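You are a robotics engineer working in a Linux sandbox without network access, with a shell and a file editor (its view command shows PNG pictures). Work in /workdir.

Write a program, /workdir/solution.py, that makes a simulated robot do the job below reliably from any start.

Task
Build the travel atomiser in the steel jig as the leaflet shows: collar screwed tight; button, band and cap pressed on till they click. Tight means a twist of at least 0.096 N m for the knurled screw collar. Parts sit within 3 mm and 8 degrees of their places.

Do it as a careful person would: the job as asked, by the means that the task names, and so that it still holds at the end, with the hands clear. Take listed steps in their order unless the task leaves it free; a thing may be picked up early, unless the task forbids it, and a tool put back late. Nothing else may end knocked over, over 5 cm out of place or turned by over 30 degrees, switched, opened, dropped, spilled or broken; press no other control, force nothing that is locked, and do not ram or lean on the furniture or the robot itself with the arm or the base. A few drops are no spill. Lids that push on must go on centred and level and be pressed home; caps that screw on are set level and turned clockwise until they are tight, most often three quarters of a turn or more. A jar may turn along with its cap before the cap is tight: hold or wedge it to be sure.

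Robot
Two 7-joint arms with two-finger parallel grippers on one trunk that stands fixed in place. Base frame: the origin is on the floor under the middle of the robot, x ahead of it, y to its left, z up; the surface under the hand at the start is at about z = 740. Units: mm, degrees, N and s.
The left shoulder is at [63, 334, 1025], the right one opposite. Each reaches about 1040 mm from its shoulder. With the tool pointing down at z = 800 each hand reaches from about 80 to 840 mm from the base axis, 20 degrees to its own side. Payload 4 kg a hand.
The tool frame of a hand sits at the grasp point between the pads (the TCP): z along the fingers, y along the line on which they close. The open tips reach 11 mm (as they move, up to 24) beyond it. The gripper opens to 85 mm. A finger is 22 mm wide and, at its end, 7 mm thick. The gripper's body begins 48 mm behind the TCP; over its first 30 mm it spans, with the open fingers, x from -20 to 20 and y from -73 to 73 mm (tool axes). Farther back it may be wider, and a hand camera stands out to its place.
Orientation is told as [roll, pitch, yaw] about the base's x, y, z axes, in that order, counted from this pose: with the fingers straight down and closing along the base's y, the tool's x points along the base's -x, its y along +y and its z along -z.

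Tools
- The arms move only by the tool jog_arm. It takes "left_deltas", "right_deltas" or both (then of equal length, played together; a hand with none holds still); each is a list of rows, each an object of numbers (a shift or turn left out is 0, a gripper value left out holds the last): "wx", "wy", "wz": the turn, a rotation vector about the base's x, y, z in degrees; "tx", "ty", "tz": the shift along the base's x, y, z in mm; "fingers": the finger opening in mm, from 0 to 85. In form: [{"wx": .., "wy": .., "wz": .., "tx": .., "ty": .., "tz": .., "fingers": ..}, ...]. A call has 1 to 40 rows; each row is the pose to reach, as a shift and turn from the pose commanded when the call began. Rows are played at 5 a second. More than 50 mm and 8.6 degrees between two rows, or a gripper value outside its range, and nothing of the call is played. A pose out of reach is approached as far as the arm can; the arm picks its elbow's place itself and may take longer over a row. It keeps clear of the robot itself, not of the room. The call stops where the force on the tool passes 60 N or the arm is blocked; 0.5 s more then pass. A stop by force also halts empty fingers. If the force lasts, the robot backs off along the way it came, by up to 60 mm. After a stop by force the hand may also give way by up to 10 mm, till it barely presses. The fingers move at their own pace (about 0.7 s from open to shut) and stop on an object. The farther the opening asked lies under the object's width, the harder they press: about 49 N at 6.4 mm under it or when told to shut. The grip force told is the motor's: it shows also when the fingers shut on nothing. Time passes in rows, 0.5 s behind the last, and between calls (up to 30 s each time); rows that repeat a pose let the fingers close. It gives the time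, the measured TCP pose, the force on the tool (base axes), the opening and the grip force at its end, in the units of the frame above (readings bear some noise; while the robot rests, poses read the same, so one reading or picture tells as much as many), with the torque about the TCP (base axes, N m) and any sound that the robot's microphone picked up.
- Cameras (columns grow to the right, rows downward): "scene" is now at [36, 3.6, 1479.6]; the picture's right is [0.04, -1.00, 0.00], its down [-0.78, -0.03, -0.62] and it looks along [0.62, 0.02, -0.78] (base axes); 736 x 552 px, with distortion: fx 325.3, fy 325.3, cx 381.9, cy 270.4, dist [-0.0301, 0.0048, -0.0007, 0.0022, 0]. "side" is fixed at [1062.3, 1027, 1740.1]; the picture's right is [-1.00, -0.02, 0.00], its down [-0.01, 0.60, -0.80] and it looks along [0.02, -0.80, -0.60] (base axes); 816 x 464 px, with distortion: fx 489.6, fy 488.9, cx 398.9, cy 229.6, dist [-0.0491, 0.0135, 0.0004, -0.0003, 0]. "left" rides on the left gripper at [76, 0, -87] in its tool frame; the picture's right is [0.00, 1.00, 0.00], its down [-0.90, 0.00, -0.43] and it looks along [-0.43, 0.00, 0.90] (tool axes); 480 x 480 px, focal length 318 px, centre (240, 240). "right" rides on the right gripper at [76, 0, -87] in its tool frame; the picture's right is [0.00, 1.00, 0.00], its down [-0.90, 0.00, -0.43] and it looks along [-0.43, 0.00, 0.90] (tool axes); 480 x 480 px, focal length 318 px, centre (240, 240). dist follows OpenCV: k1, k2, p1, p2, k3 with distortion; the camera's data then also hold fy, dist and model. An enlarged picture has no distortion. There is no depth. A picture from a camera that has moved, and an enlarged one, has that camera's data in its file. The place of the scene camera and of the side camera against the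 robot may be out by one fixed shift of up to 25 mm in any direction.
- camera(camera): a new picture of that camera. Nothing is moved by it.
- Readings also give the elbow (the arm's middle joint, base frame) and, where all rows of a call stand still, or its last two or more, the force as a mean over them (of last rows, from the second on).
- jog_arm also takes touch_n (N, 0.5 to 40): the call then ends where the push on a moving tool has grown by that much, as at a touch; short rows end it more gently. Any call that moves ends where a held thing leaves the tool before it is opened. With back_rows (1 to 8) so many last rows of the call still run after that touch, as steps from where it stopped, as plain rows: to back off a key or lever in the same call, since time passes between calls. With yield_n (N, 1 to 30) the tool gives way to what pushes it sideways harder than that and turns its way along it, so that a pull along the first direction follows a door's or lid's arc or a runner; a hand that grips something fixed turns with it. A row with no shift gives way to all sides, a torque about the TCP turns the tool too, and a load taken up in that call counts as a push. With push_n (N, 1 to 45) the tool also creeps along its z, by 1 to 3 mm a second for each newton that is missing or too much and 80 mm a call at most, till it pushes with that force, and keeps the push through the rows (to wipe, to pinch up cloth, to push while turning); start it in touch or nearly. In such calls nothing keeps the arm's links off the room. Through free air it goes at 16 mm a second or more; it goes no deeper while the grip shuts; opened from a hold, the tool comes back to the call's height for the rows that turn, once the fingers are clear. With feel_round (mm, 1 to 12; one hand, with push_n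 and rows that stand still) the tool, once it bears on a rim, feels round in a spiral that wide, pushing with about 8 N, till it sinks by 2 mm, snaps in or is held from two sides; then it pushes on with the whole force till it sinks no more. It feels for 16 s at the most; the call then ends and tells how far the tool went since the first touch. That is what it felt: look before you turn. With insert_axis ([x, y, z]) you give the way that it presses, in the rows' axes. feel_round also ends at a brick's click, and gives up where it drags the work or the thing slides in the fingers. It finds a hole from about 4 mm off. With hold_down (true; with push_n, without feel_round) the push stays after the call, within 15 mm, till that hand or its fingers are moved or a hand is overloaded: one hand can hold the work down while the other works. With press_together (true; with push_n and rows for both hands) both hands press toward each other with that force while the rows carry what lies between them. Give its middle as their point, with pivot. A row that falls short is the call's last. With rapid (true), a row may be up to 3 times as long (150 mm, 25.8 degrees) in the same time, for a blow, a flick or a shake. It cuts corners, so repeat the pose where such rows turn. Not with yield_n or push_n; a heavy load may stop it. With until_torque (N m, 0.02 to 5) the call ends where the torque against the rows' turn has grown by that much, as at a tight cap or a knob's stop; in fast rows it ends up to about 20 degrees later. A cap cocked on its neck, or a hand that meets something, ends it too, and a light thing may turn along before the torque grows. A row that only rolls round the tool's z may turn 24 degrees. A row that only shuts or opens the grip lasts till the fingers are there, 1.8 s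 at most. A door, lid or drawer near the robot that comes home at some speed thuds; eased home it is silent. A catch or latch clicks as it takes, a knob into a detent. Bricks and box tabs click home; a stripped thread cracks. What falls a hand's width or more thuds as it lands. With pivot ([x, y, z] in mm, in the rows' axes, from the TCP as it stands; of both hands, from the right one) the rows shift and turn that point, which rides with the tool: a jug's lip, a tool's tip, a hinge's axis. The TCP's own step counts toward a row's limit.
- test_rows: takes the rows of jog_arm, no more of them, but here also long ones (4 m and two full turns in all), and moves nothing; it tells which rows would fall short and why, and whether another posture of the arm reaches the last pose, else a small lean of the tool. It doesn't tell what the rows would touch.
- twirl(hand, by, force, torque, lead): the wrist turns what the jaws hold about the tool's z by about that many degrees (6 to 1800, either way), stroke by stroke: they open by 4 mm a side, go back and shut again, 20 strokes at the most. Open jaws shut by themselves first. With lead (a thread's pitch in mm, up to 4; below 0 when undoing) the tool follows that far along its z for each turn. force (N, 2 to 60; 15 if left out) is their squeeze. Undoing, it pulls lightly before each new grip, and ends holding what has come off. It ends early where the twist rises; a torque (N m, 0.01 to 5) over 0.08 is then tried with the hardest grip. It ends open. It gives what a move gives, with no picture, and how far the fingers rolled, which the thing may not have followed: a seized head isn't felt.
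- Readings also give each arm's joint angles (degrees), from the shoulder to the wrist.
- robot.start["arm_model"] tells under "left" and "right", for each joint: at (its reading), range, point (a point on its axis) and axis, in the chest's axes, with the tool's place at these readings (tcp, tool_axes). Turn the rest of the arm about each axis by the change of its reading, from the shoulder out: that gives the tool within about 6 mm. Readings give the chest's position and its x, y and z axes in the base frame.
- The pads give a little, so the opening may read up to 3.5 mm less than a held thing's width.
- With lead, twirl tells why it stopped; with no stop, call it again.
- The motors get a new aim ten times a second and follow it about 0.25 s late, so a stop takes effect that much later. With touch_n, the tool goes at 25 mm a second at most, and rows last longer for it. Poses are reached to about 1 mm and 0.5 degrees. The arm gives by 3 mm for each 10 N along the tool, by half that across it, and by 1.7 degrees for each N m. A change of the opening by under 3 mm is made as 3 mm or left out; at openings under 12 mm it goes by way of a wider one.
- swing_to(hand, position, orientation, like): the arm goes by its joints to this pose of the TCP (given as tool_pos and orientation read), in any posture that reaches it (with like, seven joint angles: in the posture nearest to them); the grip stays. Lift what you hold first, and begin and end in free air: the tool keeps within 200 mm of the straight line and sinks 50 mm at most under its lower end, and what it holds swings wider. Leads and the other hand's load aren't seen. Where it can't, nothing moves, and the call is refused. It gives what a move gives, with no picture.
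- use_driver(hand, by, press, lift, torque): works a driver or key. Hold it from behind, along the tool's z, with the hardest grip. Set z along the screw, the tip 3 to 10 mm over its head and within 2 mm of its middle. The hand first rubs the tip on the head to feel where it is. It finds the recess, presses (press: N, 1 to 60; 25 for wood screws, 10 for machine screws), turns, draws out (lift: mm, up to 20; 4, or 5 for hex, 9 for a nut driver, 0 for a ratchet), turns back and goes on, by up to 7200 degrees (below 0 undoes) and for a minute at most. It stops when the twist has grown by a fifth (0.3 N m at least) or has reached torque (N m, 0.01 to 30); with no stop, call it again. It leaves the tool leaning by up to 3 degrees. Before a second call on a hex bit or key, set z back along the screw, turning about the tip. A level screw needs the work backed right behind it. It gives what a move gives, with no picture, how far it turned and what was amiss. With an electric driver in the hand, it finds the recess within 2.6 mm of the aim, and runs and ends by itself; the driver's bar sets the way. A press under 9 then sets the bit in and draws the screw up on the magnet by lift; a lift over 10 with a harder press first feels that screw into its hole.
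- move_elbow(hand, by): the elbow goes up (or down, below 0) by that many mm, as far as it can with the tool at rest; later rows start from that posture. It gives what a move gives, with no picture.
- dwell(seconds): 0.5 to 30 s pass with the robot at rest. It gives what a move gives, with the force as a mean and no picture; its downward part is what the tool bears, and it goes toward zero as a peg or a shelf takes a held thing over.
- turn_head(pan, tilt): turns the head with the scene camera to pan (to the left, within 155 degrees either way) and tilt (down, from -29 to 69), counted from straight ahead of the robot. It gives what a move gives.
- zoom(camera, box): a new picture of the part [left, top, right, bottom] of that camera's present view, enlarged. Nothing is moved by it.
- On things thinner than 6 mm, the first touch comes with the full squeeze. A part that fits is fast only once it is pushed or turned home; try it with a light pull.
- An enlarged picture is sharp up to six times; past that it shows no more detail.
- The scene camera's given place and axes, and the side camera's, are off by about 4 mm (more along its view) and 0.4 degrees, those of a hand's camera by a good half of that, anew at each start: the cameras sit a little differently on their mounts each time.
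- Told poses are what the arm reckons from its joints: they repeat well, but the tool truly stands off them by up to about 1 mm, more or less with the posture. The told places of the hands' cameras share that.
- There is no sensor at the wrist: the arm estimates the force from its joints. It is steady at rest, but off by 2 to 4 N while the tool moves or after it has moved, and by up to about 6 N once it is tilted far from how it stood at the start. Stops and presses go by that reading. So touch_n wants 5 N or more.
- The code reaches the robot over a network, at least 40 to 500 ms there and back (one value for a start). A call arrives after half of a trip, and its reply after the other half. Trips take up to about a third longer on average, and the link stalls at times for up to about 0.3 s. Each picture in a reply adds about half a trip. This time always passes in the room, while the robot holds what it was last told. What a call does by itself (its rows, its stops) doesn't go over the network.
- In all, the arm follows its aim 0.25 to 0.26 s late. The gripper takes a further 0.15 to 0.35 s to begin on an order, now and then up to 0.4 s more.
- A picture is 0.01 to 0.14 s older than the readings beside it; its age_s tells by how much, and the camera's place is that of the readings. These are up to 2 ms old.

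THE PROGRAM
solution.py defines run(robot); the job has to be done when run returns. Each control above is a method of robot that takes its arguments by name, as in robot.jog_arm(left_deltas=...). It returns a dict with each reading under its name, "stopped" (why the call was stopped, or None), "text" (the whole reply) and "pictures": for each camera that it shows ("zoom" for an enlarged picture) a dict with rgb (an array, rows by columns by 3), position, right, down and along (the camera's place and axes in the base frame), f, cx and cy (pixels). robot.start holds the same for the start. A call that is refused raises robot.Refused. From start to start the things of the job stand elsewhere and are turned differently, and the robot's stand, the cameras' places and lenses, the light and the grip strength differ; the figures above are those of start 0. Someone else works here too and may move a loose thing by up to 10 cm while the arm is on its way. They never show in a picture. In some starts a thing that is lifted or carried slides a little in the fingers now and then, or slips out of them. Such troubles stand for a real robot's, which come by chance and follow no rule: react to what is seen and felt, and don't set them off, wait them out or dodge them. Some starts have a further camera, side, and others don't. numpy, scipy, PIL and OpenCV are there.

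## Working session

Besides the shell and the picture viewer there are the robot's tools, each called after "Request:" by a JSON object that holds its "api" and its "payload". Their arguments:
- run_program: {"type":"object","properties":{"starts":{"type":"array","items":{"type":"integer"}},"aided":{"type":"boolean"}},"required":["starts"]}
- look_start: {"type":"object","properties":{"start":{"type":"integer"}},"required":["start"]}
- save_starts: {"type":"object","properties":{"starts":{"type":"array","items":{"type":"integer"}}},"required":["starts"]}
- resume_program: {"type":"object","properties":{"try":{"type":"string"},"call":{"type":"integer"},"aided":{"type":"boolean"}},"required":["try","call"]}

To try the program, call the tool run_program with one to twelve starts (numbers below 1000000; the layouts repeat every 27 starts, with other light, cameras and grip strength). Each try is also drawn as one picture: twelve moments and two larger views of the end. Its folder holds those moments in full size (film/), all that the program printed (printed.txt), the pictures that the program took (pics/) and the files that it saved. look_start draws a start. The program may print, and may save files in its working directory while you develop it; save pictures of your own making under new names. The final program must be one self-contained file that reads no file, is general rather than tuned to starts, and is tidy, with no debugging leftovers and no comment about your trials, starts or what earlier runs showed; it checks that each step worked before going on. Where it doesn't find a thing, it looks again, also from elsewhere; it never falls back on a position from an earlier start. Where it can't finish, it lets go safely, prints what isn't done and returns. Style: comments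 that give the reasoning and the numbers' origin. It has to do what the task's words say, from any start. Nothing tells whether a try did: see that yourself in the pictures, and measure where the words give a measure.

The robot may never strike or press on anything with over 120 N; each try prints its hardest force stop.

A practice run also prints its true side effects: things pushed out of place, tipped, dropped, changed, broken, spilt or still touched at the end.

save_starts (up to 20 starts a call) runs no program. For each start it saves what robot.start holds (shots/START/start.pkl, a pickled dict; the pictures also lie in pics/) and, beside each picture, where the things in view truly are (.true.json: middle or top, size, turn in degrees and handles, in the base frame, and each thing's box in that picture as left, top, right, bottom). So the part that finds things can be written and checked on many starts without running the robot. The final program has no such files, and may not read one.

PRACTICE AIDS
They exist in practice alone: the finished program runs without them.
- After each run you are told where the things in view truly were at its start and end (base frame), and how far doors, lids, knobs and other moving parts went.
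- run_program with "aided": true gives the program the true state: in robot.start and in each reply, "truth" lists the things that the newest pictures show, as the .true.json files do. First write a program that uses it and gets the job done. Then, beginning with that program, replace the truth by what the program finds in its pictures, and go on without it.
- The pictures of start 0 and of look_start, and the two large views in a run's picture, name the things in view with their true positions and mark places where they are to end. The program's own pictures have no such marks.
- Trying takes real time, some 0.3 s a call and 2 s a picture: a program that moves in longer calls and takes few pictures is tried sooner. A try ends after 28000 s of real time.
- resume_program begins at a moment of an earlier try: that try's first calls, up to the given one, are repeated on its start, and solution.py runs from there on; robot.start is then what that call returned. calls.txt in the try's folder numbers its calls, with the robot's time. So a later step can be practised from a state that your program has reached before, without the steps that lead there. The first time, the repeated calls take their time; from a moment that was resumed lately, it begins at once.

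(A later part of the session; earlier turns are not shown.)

View /workdir/tmp/m.jpg

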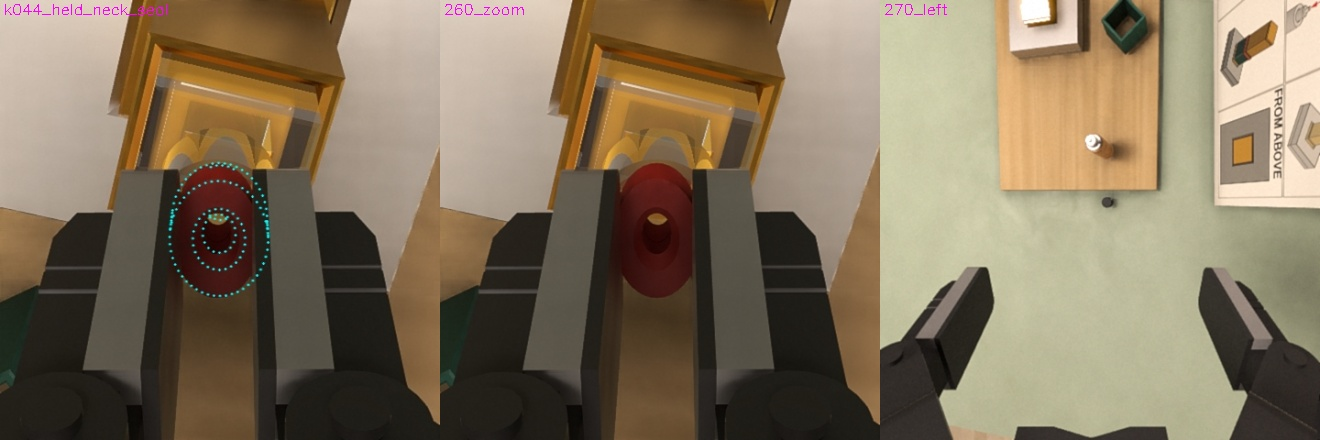

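```bash
cd /workdir; ls; wc -l src/*.py; cat src/a_geometry.py src/b_things.py src/c_arm.py
```

```text
dev
pics
runs
shots
solution.py
src
src_ctx4
start0
tmp
truth.txt
   255 src/a_geometry.py
    95 src/b_things.py
   214 src/c_arm.py
   265 src/d_views.py
   289 src/e_bench.py
   314 src/f_plan.py
   495 src/g_job.py
  1927 total
"""Builds the travel atomiser in its steel jig.

The leaflet's order is: case, vial, neck seal, pump, collar, button, sleeve, band, cap.

Every part is a square or round body with a known profile. It is found by matching the
profile's edges in the hand cameras' pictures, since the metal mirrors its surroundings and
the vial is glass. For each part a hand and a grasp are chosen that suit both the way it lies
and its place in the jig. Over the jig the part is measured in the fingers, set in under a
force limit, pressed or screwed home, and looked at again.

Units are mm, degrees and N. A pose is a 4 x 4 matrix. A part's own frame has its origin in the
middle of its foot and z along its axis, upward as it sits in the finished atomiser.
"""
from collections import Counter, namedtuple
from functools import cache, cached_property, partial
from itertools import product

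import cv2
import numpy as np
from scipy import sparse
from scipy.spatial.transform import Rotation

X, Y, Z = np.eye(3)
inv = np.linalg.inv
norm = np.linalg.norm


class Trouble(Exception):
    """A step did not work out; the text says what was seen or felt."""


# ---------------------------------------------------------------------------------------------
# Poses
# ---------------------------------------------------------------------------------------------

def frame(R=np.eye(3), p=(0.0, 0.0, 0.0)):
    """The pose, or stack of poses, with axes R and origin p."""
    R, p = np.asarray(R, float), np.asarray(p, float)
    T = np.zeros(np.broadcast_shapes(R.shape[:-2], p.shape[:-1]) + (4, 4))
    T[..., :3, :3], T[..., :3, 3], T[..., 3, 3] = R, p, 1.0
    return T


def shift(p):
    return frame(p=p)


def turn(vector):
    """Rotation matrices for rotation vectors in degrees."""
    vector = np.asarray(vector, float)
    flat = Rotation.from_rotvec(vector.reshape(-1, 3), degrees=True).as_matrix()
    return flat.reshape(vector.shape + (3,))


def spin(degrees):
    """Poses that only turn about z."""
    return frame(turn(np.multiply.outer(degrees, Z)))


def turn_between(A, B):
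    """The rotation vector, in base axes, that takes pose A's axes to pose B's."""
    return Rotation.from_matrix(B[:3, :3] @ A[:3, :3].T).as_rotvec(degrees=True)


def swing(a, b):
    """The shortest rotation vector from direction a to direction b."""
    axis = np.cross(a, b)
    return unit(axis) * np.degrees(np.arctan2(norm(axis, axis=-1), (a * b).sum(-1)))[..., None]


def turned(T, vector, pivot):
    """Pose T turned about a point."""
    return shift(pivot) @ frame(turn(vector)) @ shift(-np.asarray(pivot)) @ T


def place(T, points):
    """Points of a pose's (or of each pose's) own frame, in the outer frame."""
    if T.ndim == 2:
        return points @ T[:3, :3].T + T[:3, 3]
    return points @ np.swapaxes(T[..., :3, :3], -1, -2) + T[..., None, :3, 3]


def unit(v):
    return v / np.maximum(norm(v, axis=-1, keepdims=True), 1e-9)


def angle(a, b):
    return np.degrees(np.arccos(np.clip((unit(a) * unit(b)).sum(-1), -1, 1)))


def wrap(degrees, period=360.0):
    return (degrees + period / 2) % period - period / 2


def heading(T):
    return np.degrees(np.arctan2(T[1, 0], T[0, 0]))


def grid(*axes):
    """All combinations of the axes' values, one to a row."""
    return np.stack(np.meshgrid(*axes, indexing="ij"), -1).reshape(-1, len(axes)).astype(float)


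def box_distance(points, low, high):
    """Signed distance from points to a box along the axes."""
    d = np.maximum(np.subtract(low, points), np.subtract(points, high))
    return norm(np.maximum(d, 0), axis=-1) + np.minimum(d.max(-1), 0)


# ---------------------------------------------------------------------------------------------
# Shapes
# ---------------------------------------------------------------------------------------------

def sphere(count):
    """Directions spread evenly over the sphere (a Fibonacci spiral)."""
    z = 1 - (2 * np.arange(count) + 1) / count
    round_z = np.arange(count) * np.pi * (3 - np.sqrt(5))
    return np.stack([np.sqrt(1 - z * z) * np.cos(round_z), np.sqrt(1 - z * z) * np.sin(round_z), z], 1)


class Wires:
    """A shape known only by straight edges, with points along them every `step` mm."""

    SIDES = sphere(600)     # 8 degrees apart
    colour = None           # if given, a test for the pixels that its edges must border on

    def __init__(self, segments, step):
        points, ways = [], []
        for a, b in np.asarray(segments, float):
            n = max(2, round(norm(b - a) / step))
            points.append(a + np.outer((np.arange(n) + 0.5) / n, b - a))
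            ways.append(np.tile(unit(b - a), (n, 1)))
        self.points, self.ways = np.vstack(points), np.vstack(ways)
        self.weights = np.full(len(self.points), float(step))
        self.middle = self.points.mean(0)

    def in_sight(self, eye):
        return np.ones(len(self.points), bool)

    @cached_property
    def aspects(self):
        """From each side: the points in sight and their weights, padded to one length."""
        weights = np.array([self.in_sight(self.middle + 250 * side) * norm(np.cross(self.ways, side), axis=1)
                            for side in self.SIDES]) * self.weights
        order = np.argsort(-weights, axis=1)[:, :(weights > 0).sum(1).max()]
        return order, np.take_along_axis(weights, order, 1)


def outline(corners):
    return [(corners[i - 1], corners[i]) for i in range(len(corners))]


class Piece:
    """A profile of (half width, height) corners, swept round z as a square or as a circle.

    A third number in a corner is how surely its edge shows in a picture (1 if left out).
    """

    CELL, LOW, HIGH, WIDE = 0.1, -70.0, 100.0, 60.0     # the distance table; all pieces fit in it

    def __init__(self, square, profile, glass=False):
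        self.square, self.glass = square, glass
        self.profile = np.array([(*corner, 1.0)[:3] for corner in profile], float)
        polygon = self.profile[:, :2] - [0, self.LOW]
        polygon[polygon[:, 0] == 0, 0] = -1             # the axis is no surface
        solid = np.zeros((round((self.HIGH - self.LOW) / self.CELL), round(self.WIDE / self.CELL)), np.uint8)
        cv2.fillPoly(solid, [np.round(polygon / self.CELL).astype(np.int32)], 1)
        outside = cv2.distanceTransform(1 - solid, cv2.DIST_L2, cv2.DIST_MASK_PRECISE)
        inside = cv2.distanceTransform(solid, cv2.DIST_L2, cv2.DIST_MASK_PRECISE)
        self.table = (outside - np.maximum(inside - 1, 0)) * self.CELL

    def distance(self, points):
        x, y, z = points[..., 0], points[..., 1], points[..., 2]
        r = np.maximum(abs(x), abs(y)) if self.square else np.hypot(x, y)
        rc, zc = np.minimum(r, self.WIDE - 1), np.clip(z, self.LOW, self.HIGH - 1)
        near = self.table[((zc - self.LOW) / self.CELL + 0.5).astype(int), (rc / self.CELL + 0.5).astype(int)]
        return near + np.maximum(r - rc, abs(z - zc))

    def edges(self, step, least_gap):
        """Rows of point, direction, weight (in mm of edge) and, for a round wall's outline, its normal."""
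        rows, kept = [], []

        def line(a, b, weight, normal=(0, 0, 0)):
            n = max(1, round(norm(b - a) / step))
            for s in (np.arange(n) + 0.5) / n:
                rows.append([*(a + s * (b - a)), *unit(b - a), weight * norm(b - a) / n, *normal])

        quarters = turn(np.outer([0, 90, 180, 270], Z))
        for (r, z, weight), (r2, z2, weight2) in zip(self.profile, np.roll(self.profile, -1, 0)):
            if r == 0:
                continue
            if weight and all(np.hypot(r - a, z - b) >= least_gap for a, b in kept):
                kept.append((r, z))
                if self.square:
                    for R in quarters:
                        line(R @ [r, -r, z], R @ [r, r, z], weight)
                else:
                    n = max(8, round(2 * np.pi * r / step))
                    for R in turn(np.outer(np.arange(n) * 360 / n, Z)):
                        rows.append([*(R @ [r, 0, z]), *R[:, 1], weight * 2 * np.pi * r / n, 0, 0, 0])
            if r == r2 and abs(z2 - z) > 2.5 and weight * weight2:
                if self.square:     # corners inside a tube are dim
                    for R in quarters:
                        line(R @ [r, r, z], R @ [r, r, z2], min(weight, weight2) * (1 if z2 > z else 0.3))
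                elif z2 > z:
                    for R in turn(np.outer(np.arange(0, 360, Solid.FACET), Z)):
                        line(R @ [r, 0, z], R @ [r, 0, z2], min(weight, weight2), R[:, 0])
        return rows


class Solid(Wires):
    """Pieces on one axis, with points along their edges every `step` mm."""

    FACET = 10.0    # a round wall's outline is taken from lines this many degrees apart

    def __init__(self, pieces, step, least_gap=0.0):
        self.pieces = pieces
        self.square = any(piece.square for piece in pieces)
        rows = np.array([row for piece in pieces for row in piece.edges(step, least_gap)])
        self.points, self.ways, self.weights, self.normals = rows[:, :3], rows[:, 3:6], rows[:, 6], rows[:, 7:]
        corners = np.vstack([piece.profile for piece in pieces])
        self.foot, self.top, self.half = corners[:, 1].min(), corners[:, 1].max(), corners[:, 0].max()
        self.middle = Z * (self.foot + self.top) / 2
        self.hull = self.points[~self.normals.any(1)]
        self.radius = norm(self.hull - self.middle, axis=1).max()

    def distance(self, points):
        return np.min([piece.distance(points) for piece in self.pieces], 0)

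    def encloses(self, points):
        """Which points lie well inside the solid's outer bounds, be it hollow there or not."""
        r = abs(points[:, :2]).max(1) if self.square else norm(points[:, :2], axis=1)
        return (r < self.half - 2) & (points[:, 2] > self.foot + 2) & (points[:, 2] < self.top - 2)

    def hides(self, points, eye):
        """Which points this solid hides from the eye (both in its own frame)."""
        ray = unit(eye - points)
        nearest = ((self.middle - points) * ray).sum(1)
        close = np.flatnonzero(norm(points + ray * nearest[:, None] - self.middle, axis=1) < self.radius + 1)
        first = np.maximum(nearest[close] - self.radius, 0.4)
        # Steps of 1.2 mm cannot pass through the thinnest wall (2.5 mm) unnoticed.
        along = first[:, None] + np.arange(0, 2 * self.radius, 1.2)
        samples = points[close, None] + along[..., None] * ray[close, None]
        hidden = np.zeros(len(points), bool)
        for piece in self.pieces:
            if not piece.glass:
                hidden[close] |= (piece.distance(samples) < -0.12).any(1)
        return hidden

    def in_sight(self, eye):
        """Which edge points show from the eye (in the solid's own frame)."""
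        level_ray = unit((eye - self.points) * [1, 1, 0])
        shown = abs((level_ray * self.normals).sum(1)) <= np.sin(np.radians(self.FACET / 2))
        shown[shown] = ~self.hides(self.points[shown], eye)
        return shown


# ---------------------------------------------------------------------------------------------
# The things of the job. Their sizes were measured in enlarged hand-camera pictures.
# ---------------------------------------------------------------------------------------------

def square(*profile, glass=False):
    return Piece(True, profile, glass)


def round_(*profile, glass=False):
    return Piece(False, profile, glass)


def is_red(rgb):
    """The seal has about three times as much red as green; wood, brass and copper have 1.8 at most."""
    return rgb[..., 0] > 2 * rgb[..., 1:].max(-1) + 5


def is_black(rgb):
    """The button has 0.1 to 0.35 of the brightness of a picture's light things."""
    return rgb.max(-1) < 0.4 * np.percentile(rgb.max(-1), 90)


class Part:
    """One part: its shape, where the pads may take it, and how it goes into the atomiser.

    wall:    half width, lower end and upper end of the wall that the pads take
    seat:    height of its foot over the jig's foot once it is home
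    proud:   how much higher it comes to rest before it is pressed or screwed home
    slide:   how far it slides down to that rest, from the last rim on which it can catch
    guide:   the part that it must be centred on (the jig if there is none)
    squeeze: how far under its width the jaws are told to close; 6.4 mm is the full 49 N
    colour:  for a part that is too small for its shape to be proof enough
    """

    def __init__(self, name, pieces, wall, seat, slide, guide=None, proud=0.0, squeeze=6.0, colour=None,
                 either_way_up=False):
        self.name, self.wall, self.width, self.squeeze = name, wall[1:], 2 * wall[0], squeeze
        self.seat, self.slide, self.guide, self.proud, self.either_way_up = seat, slide, guide, proud, either_way_up
        size = max(np.ptp(piece.profile[:, 1]) + 2 * piece.profile[:, 0].max() for piece in pieces)
        self.solid = Solid(pieces, step=np.clip(size / 30, 1.0, 2.5))
        self.sketch = Solid(pieces, step=np.clip(size / 14, 2.5, 5.0), least_gap=2.2)   # for searching
        self.solid.colour = self.sketch.colour = colour
        self.upside_down = turned(np.eye(4), 180 * Y, self.solid.middle)
        self.spins = spin(np.arange(0, 360, 90 if self.solid.square else 15))
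        self.twins = np.vstack([self.spins, self.spins @ self.upside_down]) if either_way_up else self.spins


CASE = Part("case", [square((0, 0), (17.2, 0), (17.2, 20), (14.75, 20, 0.5), (14.75, 61.7), (13.4, 61.7),
                            (12.2, 60.4), (12.2, 4, 0), (0, 4))],
            wall=(14.75, 20, 61.7), seat=8.0, slide=15.0)
VIAL = Part("vial", [square((0, 0), (11.6, 0), (11.6, 69.6), (0, 69.6), glass=True),
                     round_((8, 69.6, 0.5), (8, 79.6), (5.8, 79.6, 0.5), (5.8, 69.6, 0), glass=True),
                     square((0, 4), (9, 4), (9, 58), (0, 58))],     # the scent in it
            wall=(11.6, 0, 69.6), seat=12.0, slide=57.0, guide=CASE, squeeze=4.0)
SEAL = Part("neck seal", [round_((8, 5), (8, 10), (4.25, 10), (2.7, 8.5), (2.7, 0, 0.5), (5.3, 0), (5.3, 5, 0.5))],
            wall=(8.0, 5, 10), seat=87.0, slide=5.0, guide=VIAL, colour=is_red,
            squeeze=11.0)       # it is soft, and this gives it only 23 N
PUMP = Part("pump", [round_((0, 0), (2, 0), (2, 58, 0.5), (8, 58), (8, 61), (6, 61, 0.5), (6, 72), (5, 73),
                            (2.25, 73, 0.5), (2.25, 78.6), (0, 78.6))],
            wall=(6.0, 61, 72), seat=39.0, slide=48.0, guide=SEAL)
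COLLAR = Part("collar", [round_((11.6, 0), (11.6, 18), (6.9, 18), (6.9, 15.5, 0.3), (8.8, 15.5, 0), (8.8, 0))],
              wall=(11.6, 0, 18), seat=85.2, proud=6.0, slide=5.0, guide=PUMP)
BUTTON = Part("button", [round_((7, 0), (7, 13), (6, 14), (0, 14), (0, 6), (2.8, 6, 0), (2.8, 0))],
              wall=(7.0, 0, 13), seat=112.2, proud=2.0, slide=3.5, guide=PUMP, colour=is_black)
SLEEVE = Part("sleeve", [square((18.15, 0), (18.15, 32.5), (16.5, 32.5), (15.3, 31.3), (15.3, 1.2), (16.5, 0))],
              wall=(18.15, 0, 32.5), seat=28.0, slide=41.0, guide=CASE, squeeze=4.0, either_way_up=True)
BAND = Part("band", [square((18.5, 0), (18.5, 9.2), (16.5, 9.2), (15.3, 8), (15.3, 1.2), (16.5, 0))],
            wall=(18.5, 0, 9.2), seat=60.7, proud=1.8, slide=7.0, guide=CASE, either_way_up=True)
CAP = Part("cap", [square((17.2, 0), (17.2, 62.6), (0, 62.6), (0, 59.6), (12.4, 59.6, 0), (12.4, 1.6), (14, 0))],
           wall=(17.2, 0, 62.6), seat=70.3, proud=1.7, slide=9.5, guide=VIAL)
PARTS = [CASE, VIAL, SEAL, PUMP, COLLAR, BUTTON, SLEEVE, BAND, CAP]     # in the leaflet's order

JIG_PIECES = [square((0, 0), (45, 0, 0.3), (45, 23.2), (19.9, 23.2), (17.9, 21.1), (17.9, 8, 0.3), (0, 8))]
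JIG = Solid(JIG_PIECES, step=3.0)
JIG_SKETCH = Solid(JIG_PIECES, step=6.0, least_gap=3.0)

# The board's frame lies in the middle of its top, with y along it and x from the leaflet toward
# the jig. The jig and the wooden posts that hold the seal and the pump are fixed to it.
BOARD_HALF, BOARD_THICK = np.array([110.0, 220.0]), 12.0
JIG_ON_BOARD = shift((30, 0, 0))
CORNERS = np.array([(1, 1, 0), (-1, 1, 0), (-1, -1, 0), (1, -1, 0)])
BOARD = Wires(outline(CORNERS * [*BOARD_HALF, 0] - 2.2 * Z)     # its edges are rounded, and show that much lower
              + outline(place(JIG_ON_BOARD, CORNERS * 44.8 + 23.1 * Z)), step=5.0)
POSTS = {SEAL: (Solid([round_((12.2, 0), (12.2, 12), (6, 12, 0), (6, 0, 0))], step=2.0), shift((60, -100, 0)), 7.0),
         PUMP: (Solid([round_((10, 0), (10, 62), (3, 62, 0), (3, 0, 0))], step=2.5), shift((-45, 170, 0)), 4.0)}
# Each: the post, its place on the board, and how high over the board its part's foot hangs.

# The leaflet is an A3 sheet on a stand, leaning back. Its frame lies on the table under the
# middle of its lower edge, with x out of its face and y along that edge.
LEAFLET_HALF, LEAFLET_HIGH, LEAFLET_DEEP, LEAFLET_FOOT = 210.0, 266.0, 196.0, 6.5 * Z
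LEAFLET_OUT, _, LEAFLET_UP = turn(-30 * Y).T
LEAFLET = Wires(outline([LEAFLET_FOOT + LEAFLET_HALF * side * Y + up * LEAFLET_UP
                         for side, up in ((1, 0), (-1, 0), (-1, 297), (1, 297))]), step=8.0)


# ---------------------------------------------------------------------------------------------
# The hand and the arm
# ---------------------------------------------------------------------------------------------

DOWN = np.diag([-1.0, 1.0, -1.0])       # the tool's axes at orientation [0, 0, 0]
PAD_HALF, PAD_LONG, PAD_THICK = 11.0, 37.5, 7.0
WIDE_OPEN = 85.0

# The hand camera in the tool frame, as told: its axes are the picture's right, down and along.
HAND_CAMERA = frame(np.array([[0, 1, 0], [-0.9029, 0, -0.4299], [-0.4299, 0, 0.9029]]).T, (76, 0, -87))
HAND_F, HAND_SIZE = 318.2, 480


def tip(opening):
    """How far the finger tips reach beyond the TCP: 11 mm when open, 24 mm when shut.

    Each pad rides on a link of 57.5 mm that stands straight at an opening of 11 mm.
    """
    return np.sqrt(57.5 ** 2 - (opening / 2 - 5.5) ** 2) - 33.0


def hand_balls(opening):
    """The hand as balls (x, y, z, radius) in the tool frame, the pads' first.

    The sizes come from pictures of the hand. From the knuckles back the balls are a few mm
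    too large, as those parts swing wider when the tool is a little off.
    """
    y, t = opening / 2, tip(opening)
    pad = [(x, y + 3.5, t - back, 3.5) for x in (-7.5, 0, 7.5) for back in (3.5, 10, 18, 26, 34)]
    pad += [(x, y + out, t, 0) for x in (-PAD_HALF, PAD_HALF) for out in (0, PAD_THICK)]
    links = [(0, y + 7, t - back, 7) for back in (13, 22, 32)]
    links += [(x, y + 9, t - 45, 8) for x in (-9, 9)]
    for s in (0, 0.35, 0.7, 1):
        links += [(x, (1 - s) * (y + 24) + s * 63, (1 - s) * (t - 52) - s * 80, 12) for x in (-6, 6)]
    links += [(x, 0.6 * (y + 9) + 5, 0.6 * (t - 45) - 32, 9) for x in (-13, 13)]
    body = [(x, side, -58, 12) for x in (-9, 9) for side in (-24, -8, 8, 24)]
    body += [(0, side, -88, 25) for side in (-22, 22)]
    body += [(0, 0, -back, 44) for back in (130, 165, 200, 240)] + [(0, 0, -WRIST, 58)]
    body += [(-43, 0, -92, 22), (-43, 0, -112, 22), (82, 0, -97, 28), (55, 0, -110, 14)]     # fittings, camera
    body += [(58, side, -150, 31) for side in (-26, 26)]
    mirror = [1, -1, 1, 1]
    return np.vstack([pad, np.multiply(pad, mirror), links, np.multiply(links, mirror), body])


PAD_BALLS = 38

# The edges of the wide open pads that the hand's own camera sees, measured in its pictures.
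PADS = Wires([np.multiply(edge, (1, side, 1)) for side in (1, -1) for edge in (
    [(11.25, 44.2, 5.8), (11.25, 44.2, -26.7)], [(11.25, 49.35, 6.8), (11.25, 49.35, -26.7)],
    [(11.25, 44.9, 7.8), (11.25, 48.6, 7.8)], [(11.25, 44.9, -27.9), (11.25, 48.6, -27.9)],
    [(7, 42.6, 10.95), (-7, 42.6, 10.95)], [(-10.4, 42.6, 3.8), (-10.4, 42.6, -26.7)])], step=1.5)

# From robot.start["arm_model"]: shoulder to elbow, elbow to wrist, wrist to TCP.
UPPER_ARM, FOREARM, WRIST = 420.8, 314.4, 309.5
REACH = 729.0       # of the wrist; at the full 735 mm the elbow is straight and the arm loses control


class Arm:
    """One arm: its readings, a model of its posture, and moves to poses in the base frame."""

    def __init__(self, robot, side):
        self.robot, self.side = robot, side
        self.sign = 1 if side == "left" else -1
        first_joints = np.array(robot.start["arm_model"][side]["point"][:2])
        self.shoulder = np.add(robot.start["chest position"], [*first_joints[0, :2], first_joints[1, 2]])
        self.mount = np.eye(4)      # the hand camera's true pose in its told frame
        self.opening = WIDE_OPEN    # as last asked for
        self.part = None            # what the hand holds,
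        self.part_pose = None       # its pose in the tool frame,
        self.origin = None          # and the pose that it was taken from
        self.clicks = 0
        self.read(robot.start)
        self.aim = self.pose        # rows count from the pose last asked for, not from the one read

    def read(self, reply):
        def value(name):
            return np.array(reply[f"{self.side}_{name}"], float)

        axes = Rotation.from_euler("xyz", value("orientation"), degrees=True).as_matrix() @ DOWN
        self.pose = frame(axes, value("tool_pos"))
        self.force, self.torque = value("contact_force"), value("torque")
        self.width, self.joints = float(value("grip_width")), value("joint angles")
        self.stopped, self.text = reply["stopped"], reply["text"]
        self.clicks += any(line.startswith("heard") and ("snap" in line or "click" in line)
                           for line in self.text.splitlines())

    def posture(self, poses):
        """For tool poses: the wrist's place from the shoulder, the forearm's direction, and the
        wrist's bend (joint 6) and roll (joint 7), with the elbow up and a little outward."""
        along = poses[..., :3, 2]
        wrist = poses[..., :3, 3] - WRIST * along - self.shoulder
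        way = unit(wrist)
        d = np.clip(norm(wrist, axis=-1), 150, UPPER_ARM + FOREARM - 0.1)[..., None]
        ahead = (d ** 2 + UPPER_ARM ** 2 - FOREARM ** 2) / (2 * d)
        out = unit(np.cross(Z, way))
        up = unit(np.cross(way, out) + 0.3 * self.sign * out)
        forearm = unit((d - ahead) * way - np.sqrt(UPPER_ARM ** 2 - ahead ** 2) * up)
        roll = np.degrees(np.arctan2(-(forearm * poses[..., :3, 1]).sum(-1), (forearm * poses[..., :3, 0]).sum(-1)))
        return wrist, forearm, angle(forearm, along), roll

    def strain(self, poses):
        """0 for easy poses, rising toward the joints' ends (117 and 175 degrees), else infinite."""
        wrist, _, bend, roll = self.posture(poses)
        reach, roll = norm(wrist, axis=-1), abs(roll)
        cost = (np.maximum(reach - 690, 0) / 30) ** 2 + (np.maximum(bend - 95, 0) / 15) ** 2
        cost += (np.maximum(roll - 120, 0) / 35) ** 2 + (np.maximum(35 - bend, 0) / 15) ** 2
        possible = (reach < REACH) & (reach > 330) & (bend < 112) & (bend > 12) & (roll < 163)
        possible &= self.sign * (wrist + self.shoulder)[..., 1] > -280      # beyond, the other hand waits
        return np.where(possible, cost, np.inf)

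    def within_reach(self, path, limit=REACH - 8):
        """The path, drawn level toward the shoulder wherever the wrist would be too far out."""
        wrist = self.posture(np.array(path))[0]
        level = wrist * [1, 1, 0]
        excess = np.maximum(norm(level, axis=1) - np.sqrt(np.maximum(limit ** 2 - wrist[:, 2] ** 2, 0)), 0)
        return list(shift(-unit(level) * excess[:, None]) @ path)

    def rows(self, poses, fingers=None):
        rows, last = [], np.zeros(3)
        for T in poses:
            twist = turn_between(self.aim, T)
            last = min(twist, twist - 360 * unit(twist), key=lambda v: norm(v - last))  # may pass a half turn
            step = np.r_[T[:3, 3] - self.aim[:3, 3], last]
            rows.append(dict(zip(("tx", "ty", "tz", "wx", "wy", "wz"), map(float, step))))
            if fingers is not None:
                rows[-1]["fingers"] = float(fingers)
        return {self.side + "_deltas": rows}

    def can_follow(self, poses):
        """Asks the robot whether its joints allow this path."""
        picked = np.unique(np.linspace(0, len(poses) - 1, 30).round().astype(int))
        return "fall short" not in self.robot.test_rows(**self.rows([poses[i] for i in picked]))["text"]

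    def play(self, poses, fingers=None, **guard):
        """Plays one pose to a row. Returns whether the last one was reached without a stop."""
        if fingers is not None:
            self.opening = fingers
        for first in range(0, len(poses), 40):
            chunk = poses[first:first + 40]
            self.read(self.robot.jog_arm(**self.rows(chunk, fingers), **guard))
            if self.stopped or "out of reach" in self.text:
                self.aim = self.pose
                if self.part and "left the tool" in self.text:
                    part, self.part = self.part, None
                    raise Trouble(f"the {part.name} slipped out of the fingers")
                return False
            self.aim = chunk[-1]
        return True

    def move(self, goal, speed=200.0, fingers=None, **guard):
        return self.play(line(self.aim, goal, speed), fingers, **guard)

    def move_exactly(self, goal, speed=100.0, fingers=None):
        """A move in free air that ends within half a mm of the goal, if the arm can.

        The arm leaves out a last step under 1 mm or 0.5 degrees, so the move ends with a larger
        one, from above, and with a row at rest for the arm to catch up.
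        """
        before = frame(turn(1.2 * goal[:3, 2]) @ goal[:3, :3], goal[:3, 3] + 2.5 * Z)
        for _ in range(2):
            if not self.play(line(self.aim, before, speed) + [goal, goal], fingers):
                raise Trouble(f"the {self.side} arm was stopped in what seemed free air")
            if norm(self.pose[:3, 3] - goal[:3, 3]) < 0.6 and norm(turn_between(self.pose, goal)) < 0.5:
                break
            self.aim = self.pose

    def set_fingers(self, opening):
        self.play([self.aim] * 3, np.clip(opening, 0, WIDE_OPEN))

    def swing_to(self, goal):
        """Goes by the joints, and so into the elbow-up posture that `posture` reckons with."""
        roll, bend = self.posture(goal)[3], self.posture(goal)[2]
        like = np.array([0, 30, -30 * self.sign, 75, 15 * self.sign, bend, roll * self.sign])
        angles = Rotation.from_matrix(goal[:3, :3] @ DOWN).as_euler("xyz", degrees=True)
        self.read(self.robot.swing_to(hand=self.side, position=goal[:3, 3].tolist(), orientation=angles.tolist(),
                                      like=like.tolist()))
        self.aim = self.pose

    def across(self, start, goal):
        """Rows from pose to pose, with the tool rolling the way round that joint 7 allows."""
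        lean = swing(start[:3, 2], goal[:3, 2])
        short_roll = heading((turn(lean) @ start[:3, :3]).T @ goal[:3, :3])
        way = goal[:3, 3] - start[:3, 3]

        def path(roll):
            n = int(max(1, np.ceil(norm(way) / 36), np.ceil((norm(lean) + abs(roll)) / 8.4)))
            s = np.arange(n + 1)[:, None] / n
            return frame(turn(s * lean) @ start[:3, :3] @ turn(s * roll * Z), start[:3, 3] + s * way)

        rolls = np.unwrap(self.posture(path(short_roll))[3], period=360)
        now = self.sign * self.joints[6]
        end = rolls[-1] - rolls[0] + now + wrap(rolls[0] - now)
        return list(path(short_roll + wrap(end) - end)[1:])


def line(start, goal, speed):
    """Rows straight from pose to pose. A row lasts 0.2 s and may turn by 8.6 degrees."""
    way, twist = goal[:3, 3] - start[:3, 3], turn_between(start, goal)
    n = int(max(1, np.ceil(norm(way) / (0.2 * speed)), np.ceil(norm(twist) / min(8, 0.1 * speed))))
    s = np.arange(1, n + 1)[:, None] / n
    return list(frame(turn(s * twist) @ start[:3, :3], start[:3, 3] + s * way))


def looking(eye, target, azimuth):
    """Tool poses that put the camera at the eye, with the picture's top toward the azimuth.

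    The fingers fill the picture's lower third, so the target is put 10 degrees over its middle.
    """
    along = unit(np.subtract(target, eye))
    right = unit(np.cross(along, spin(azimuth)[..., :3, 0]))
    axes = np.stack([right, np.cross(along, right), along], -1) @ turn(-10 * X)
    return frame(axes, eye) @ inv(HAND_CAMERA)
```

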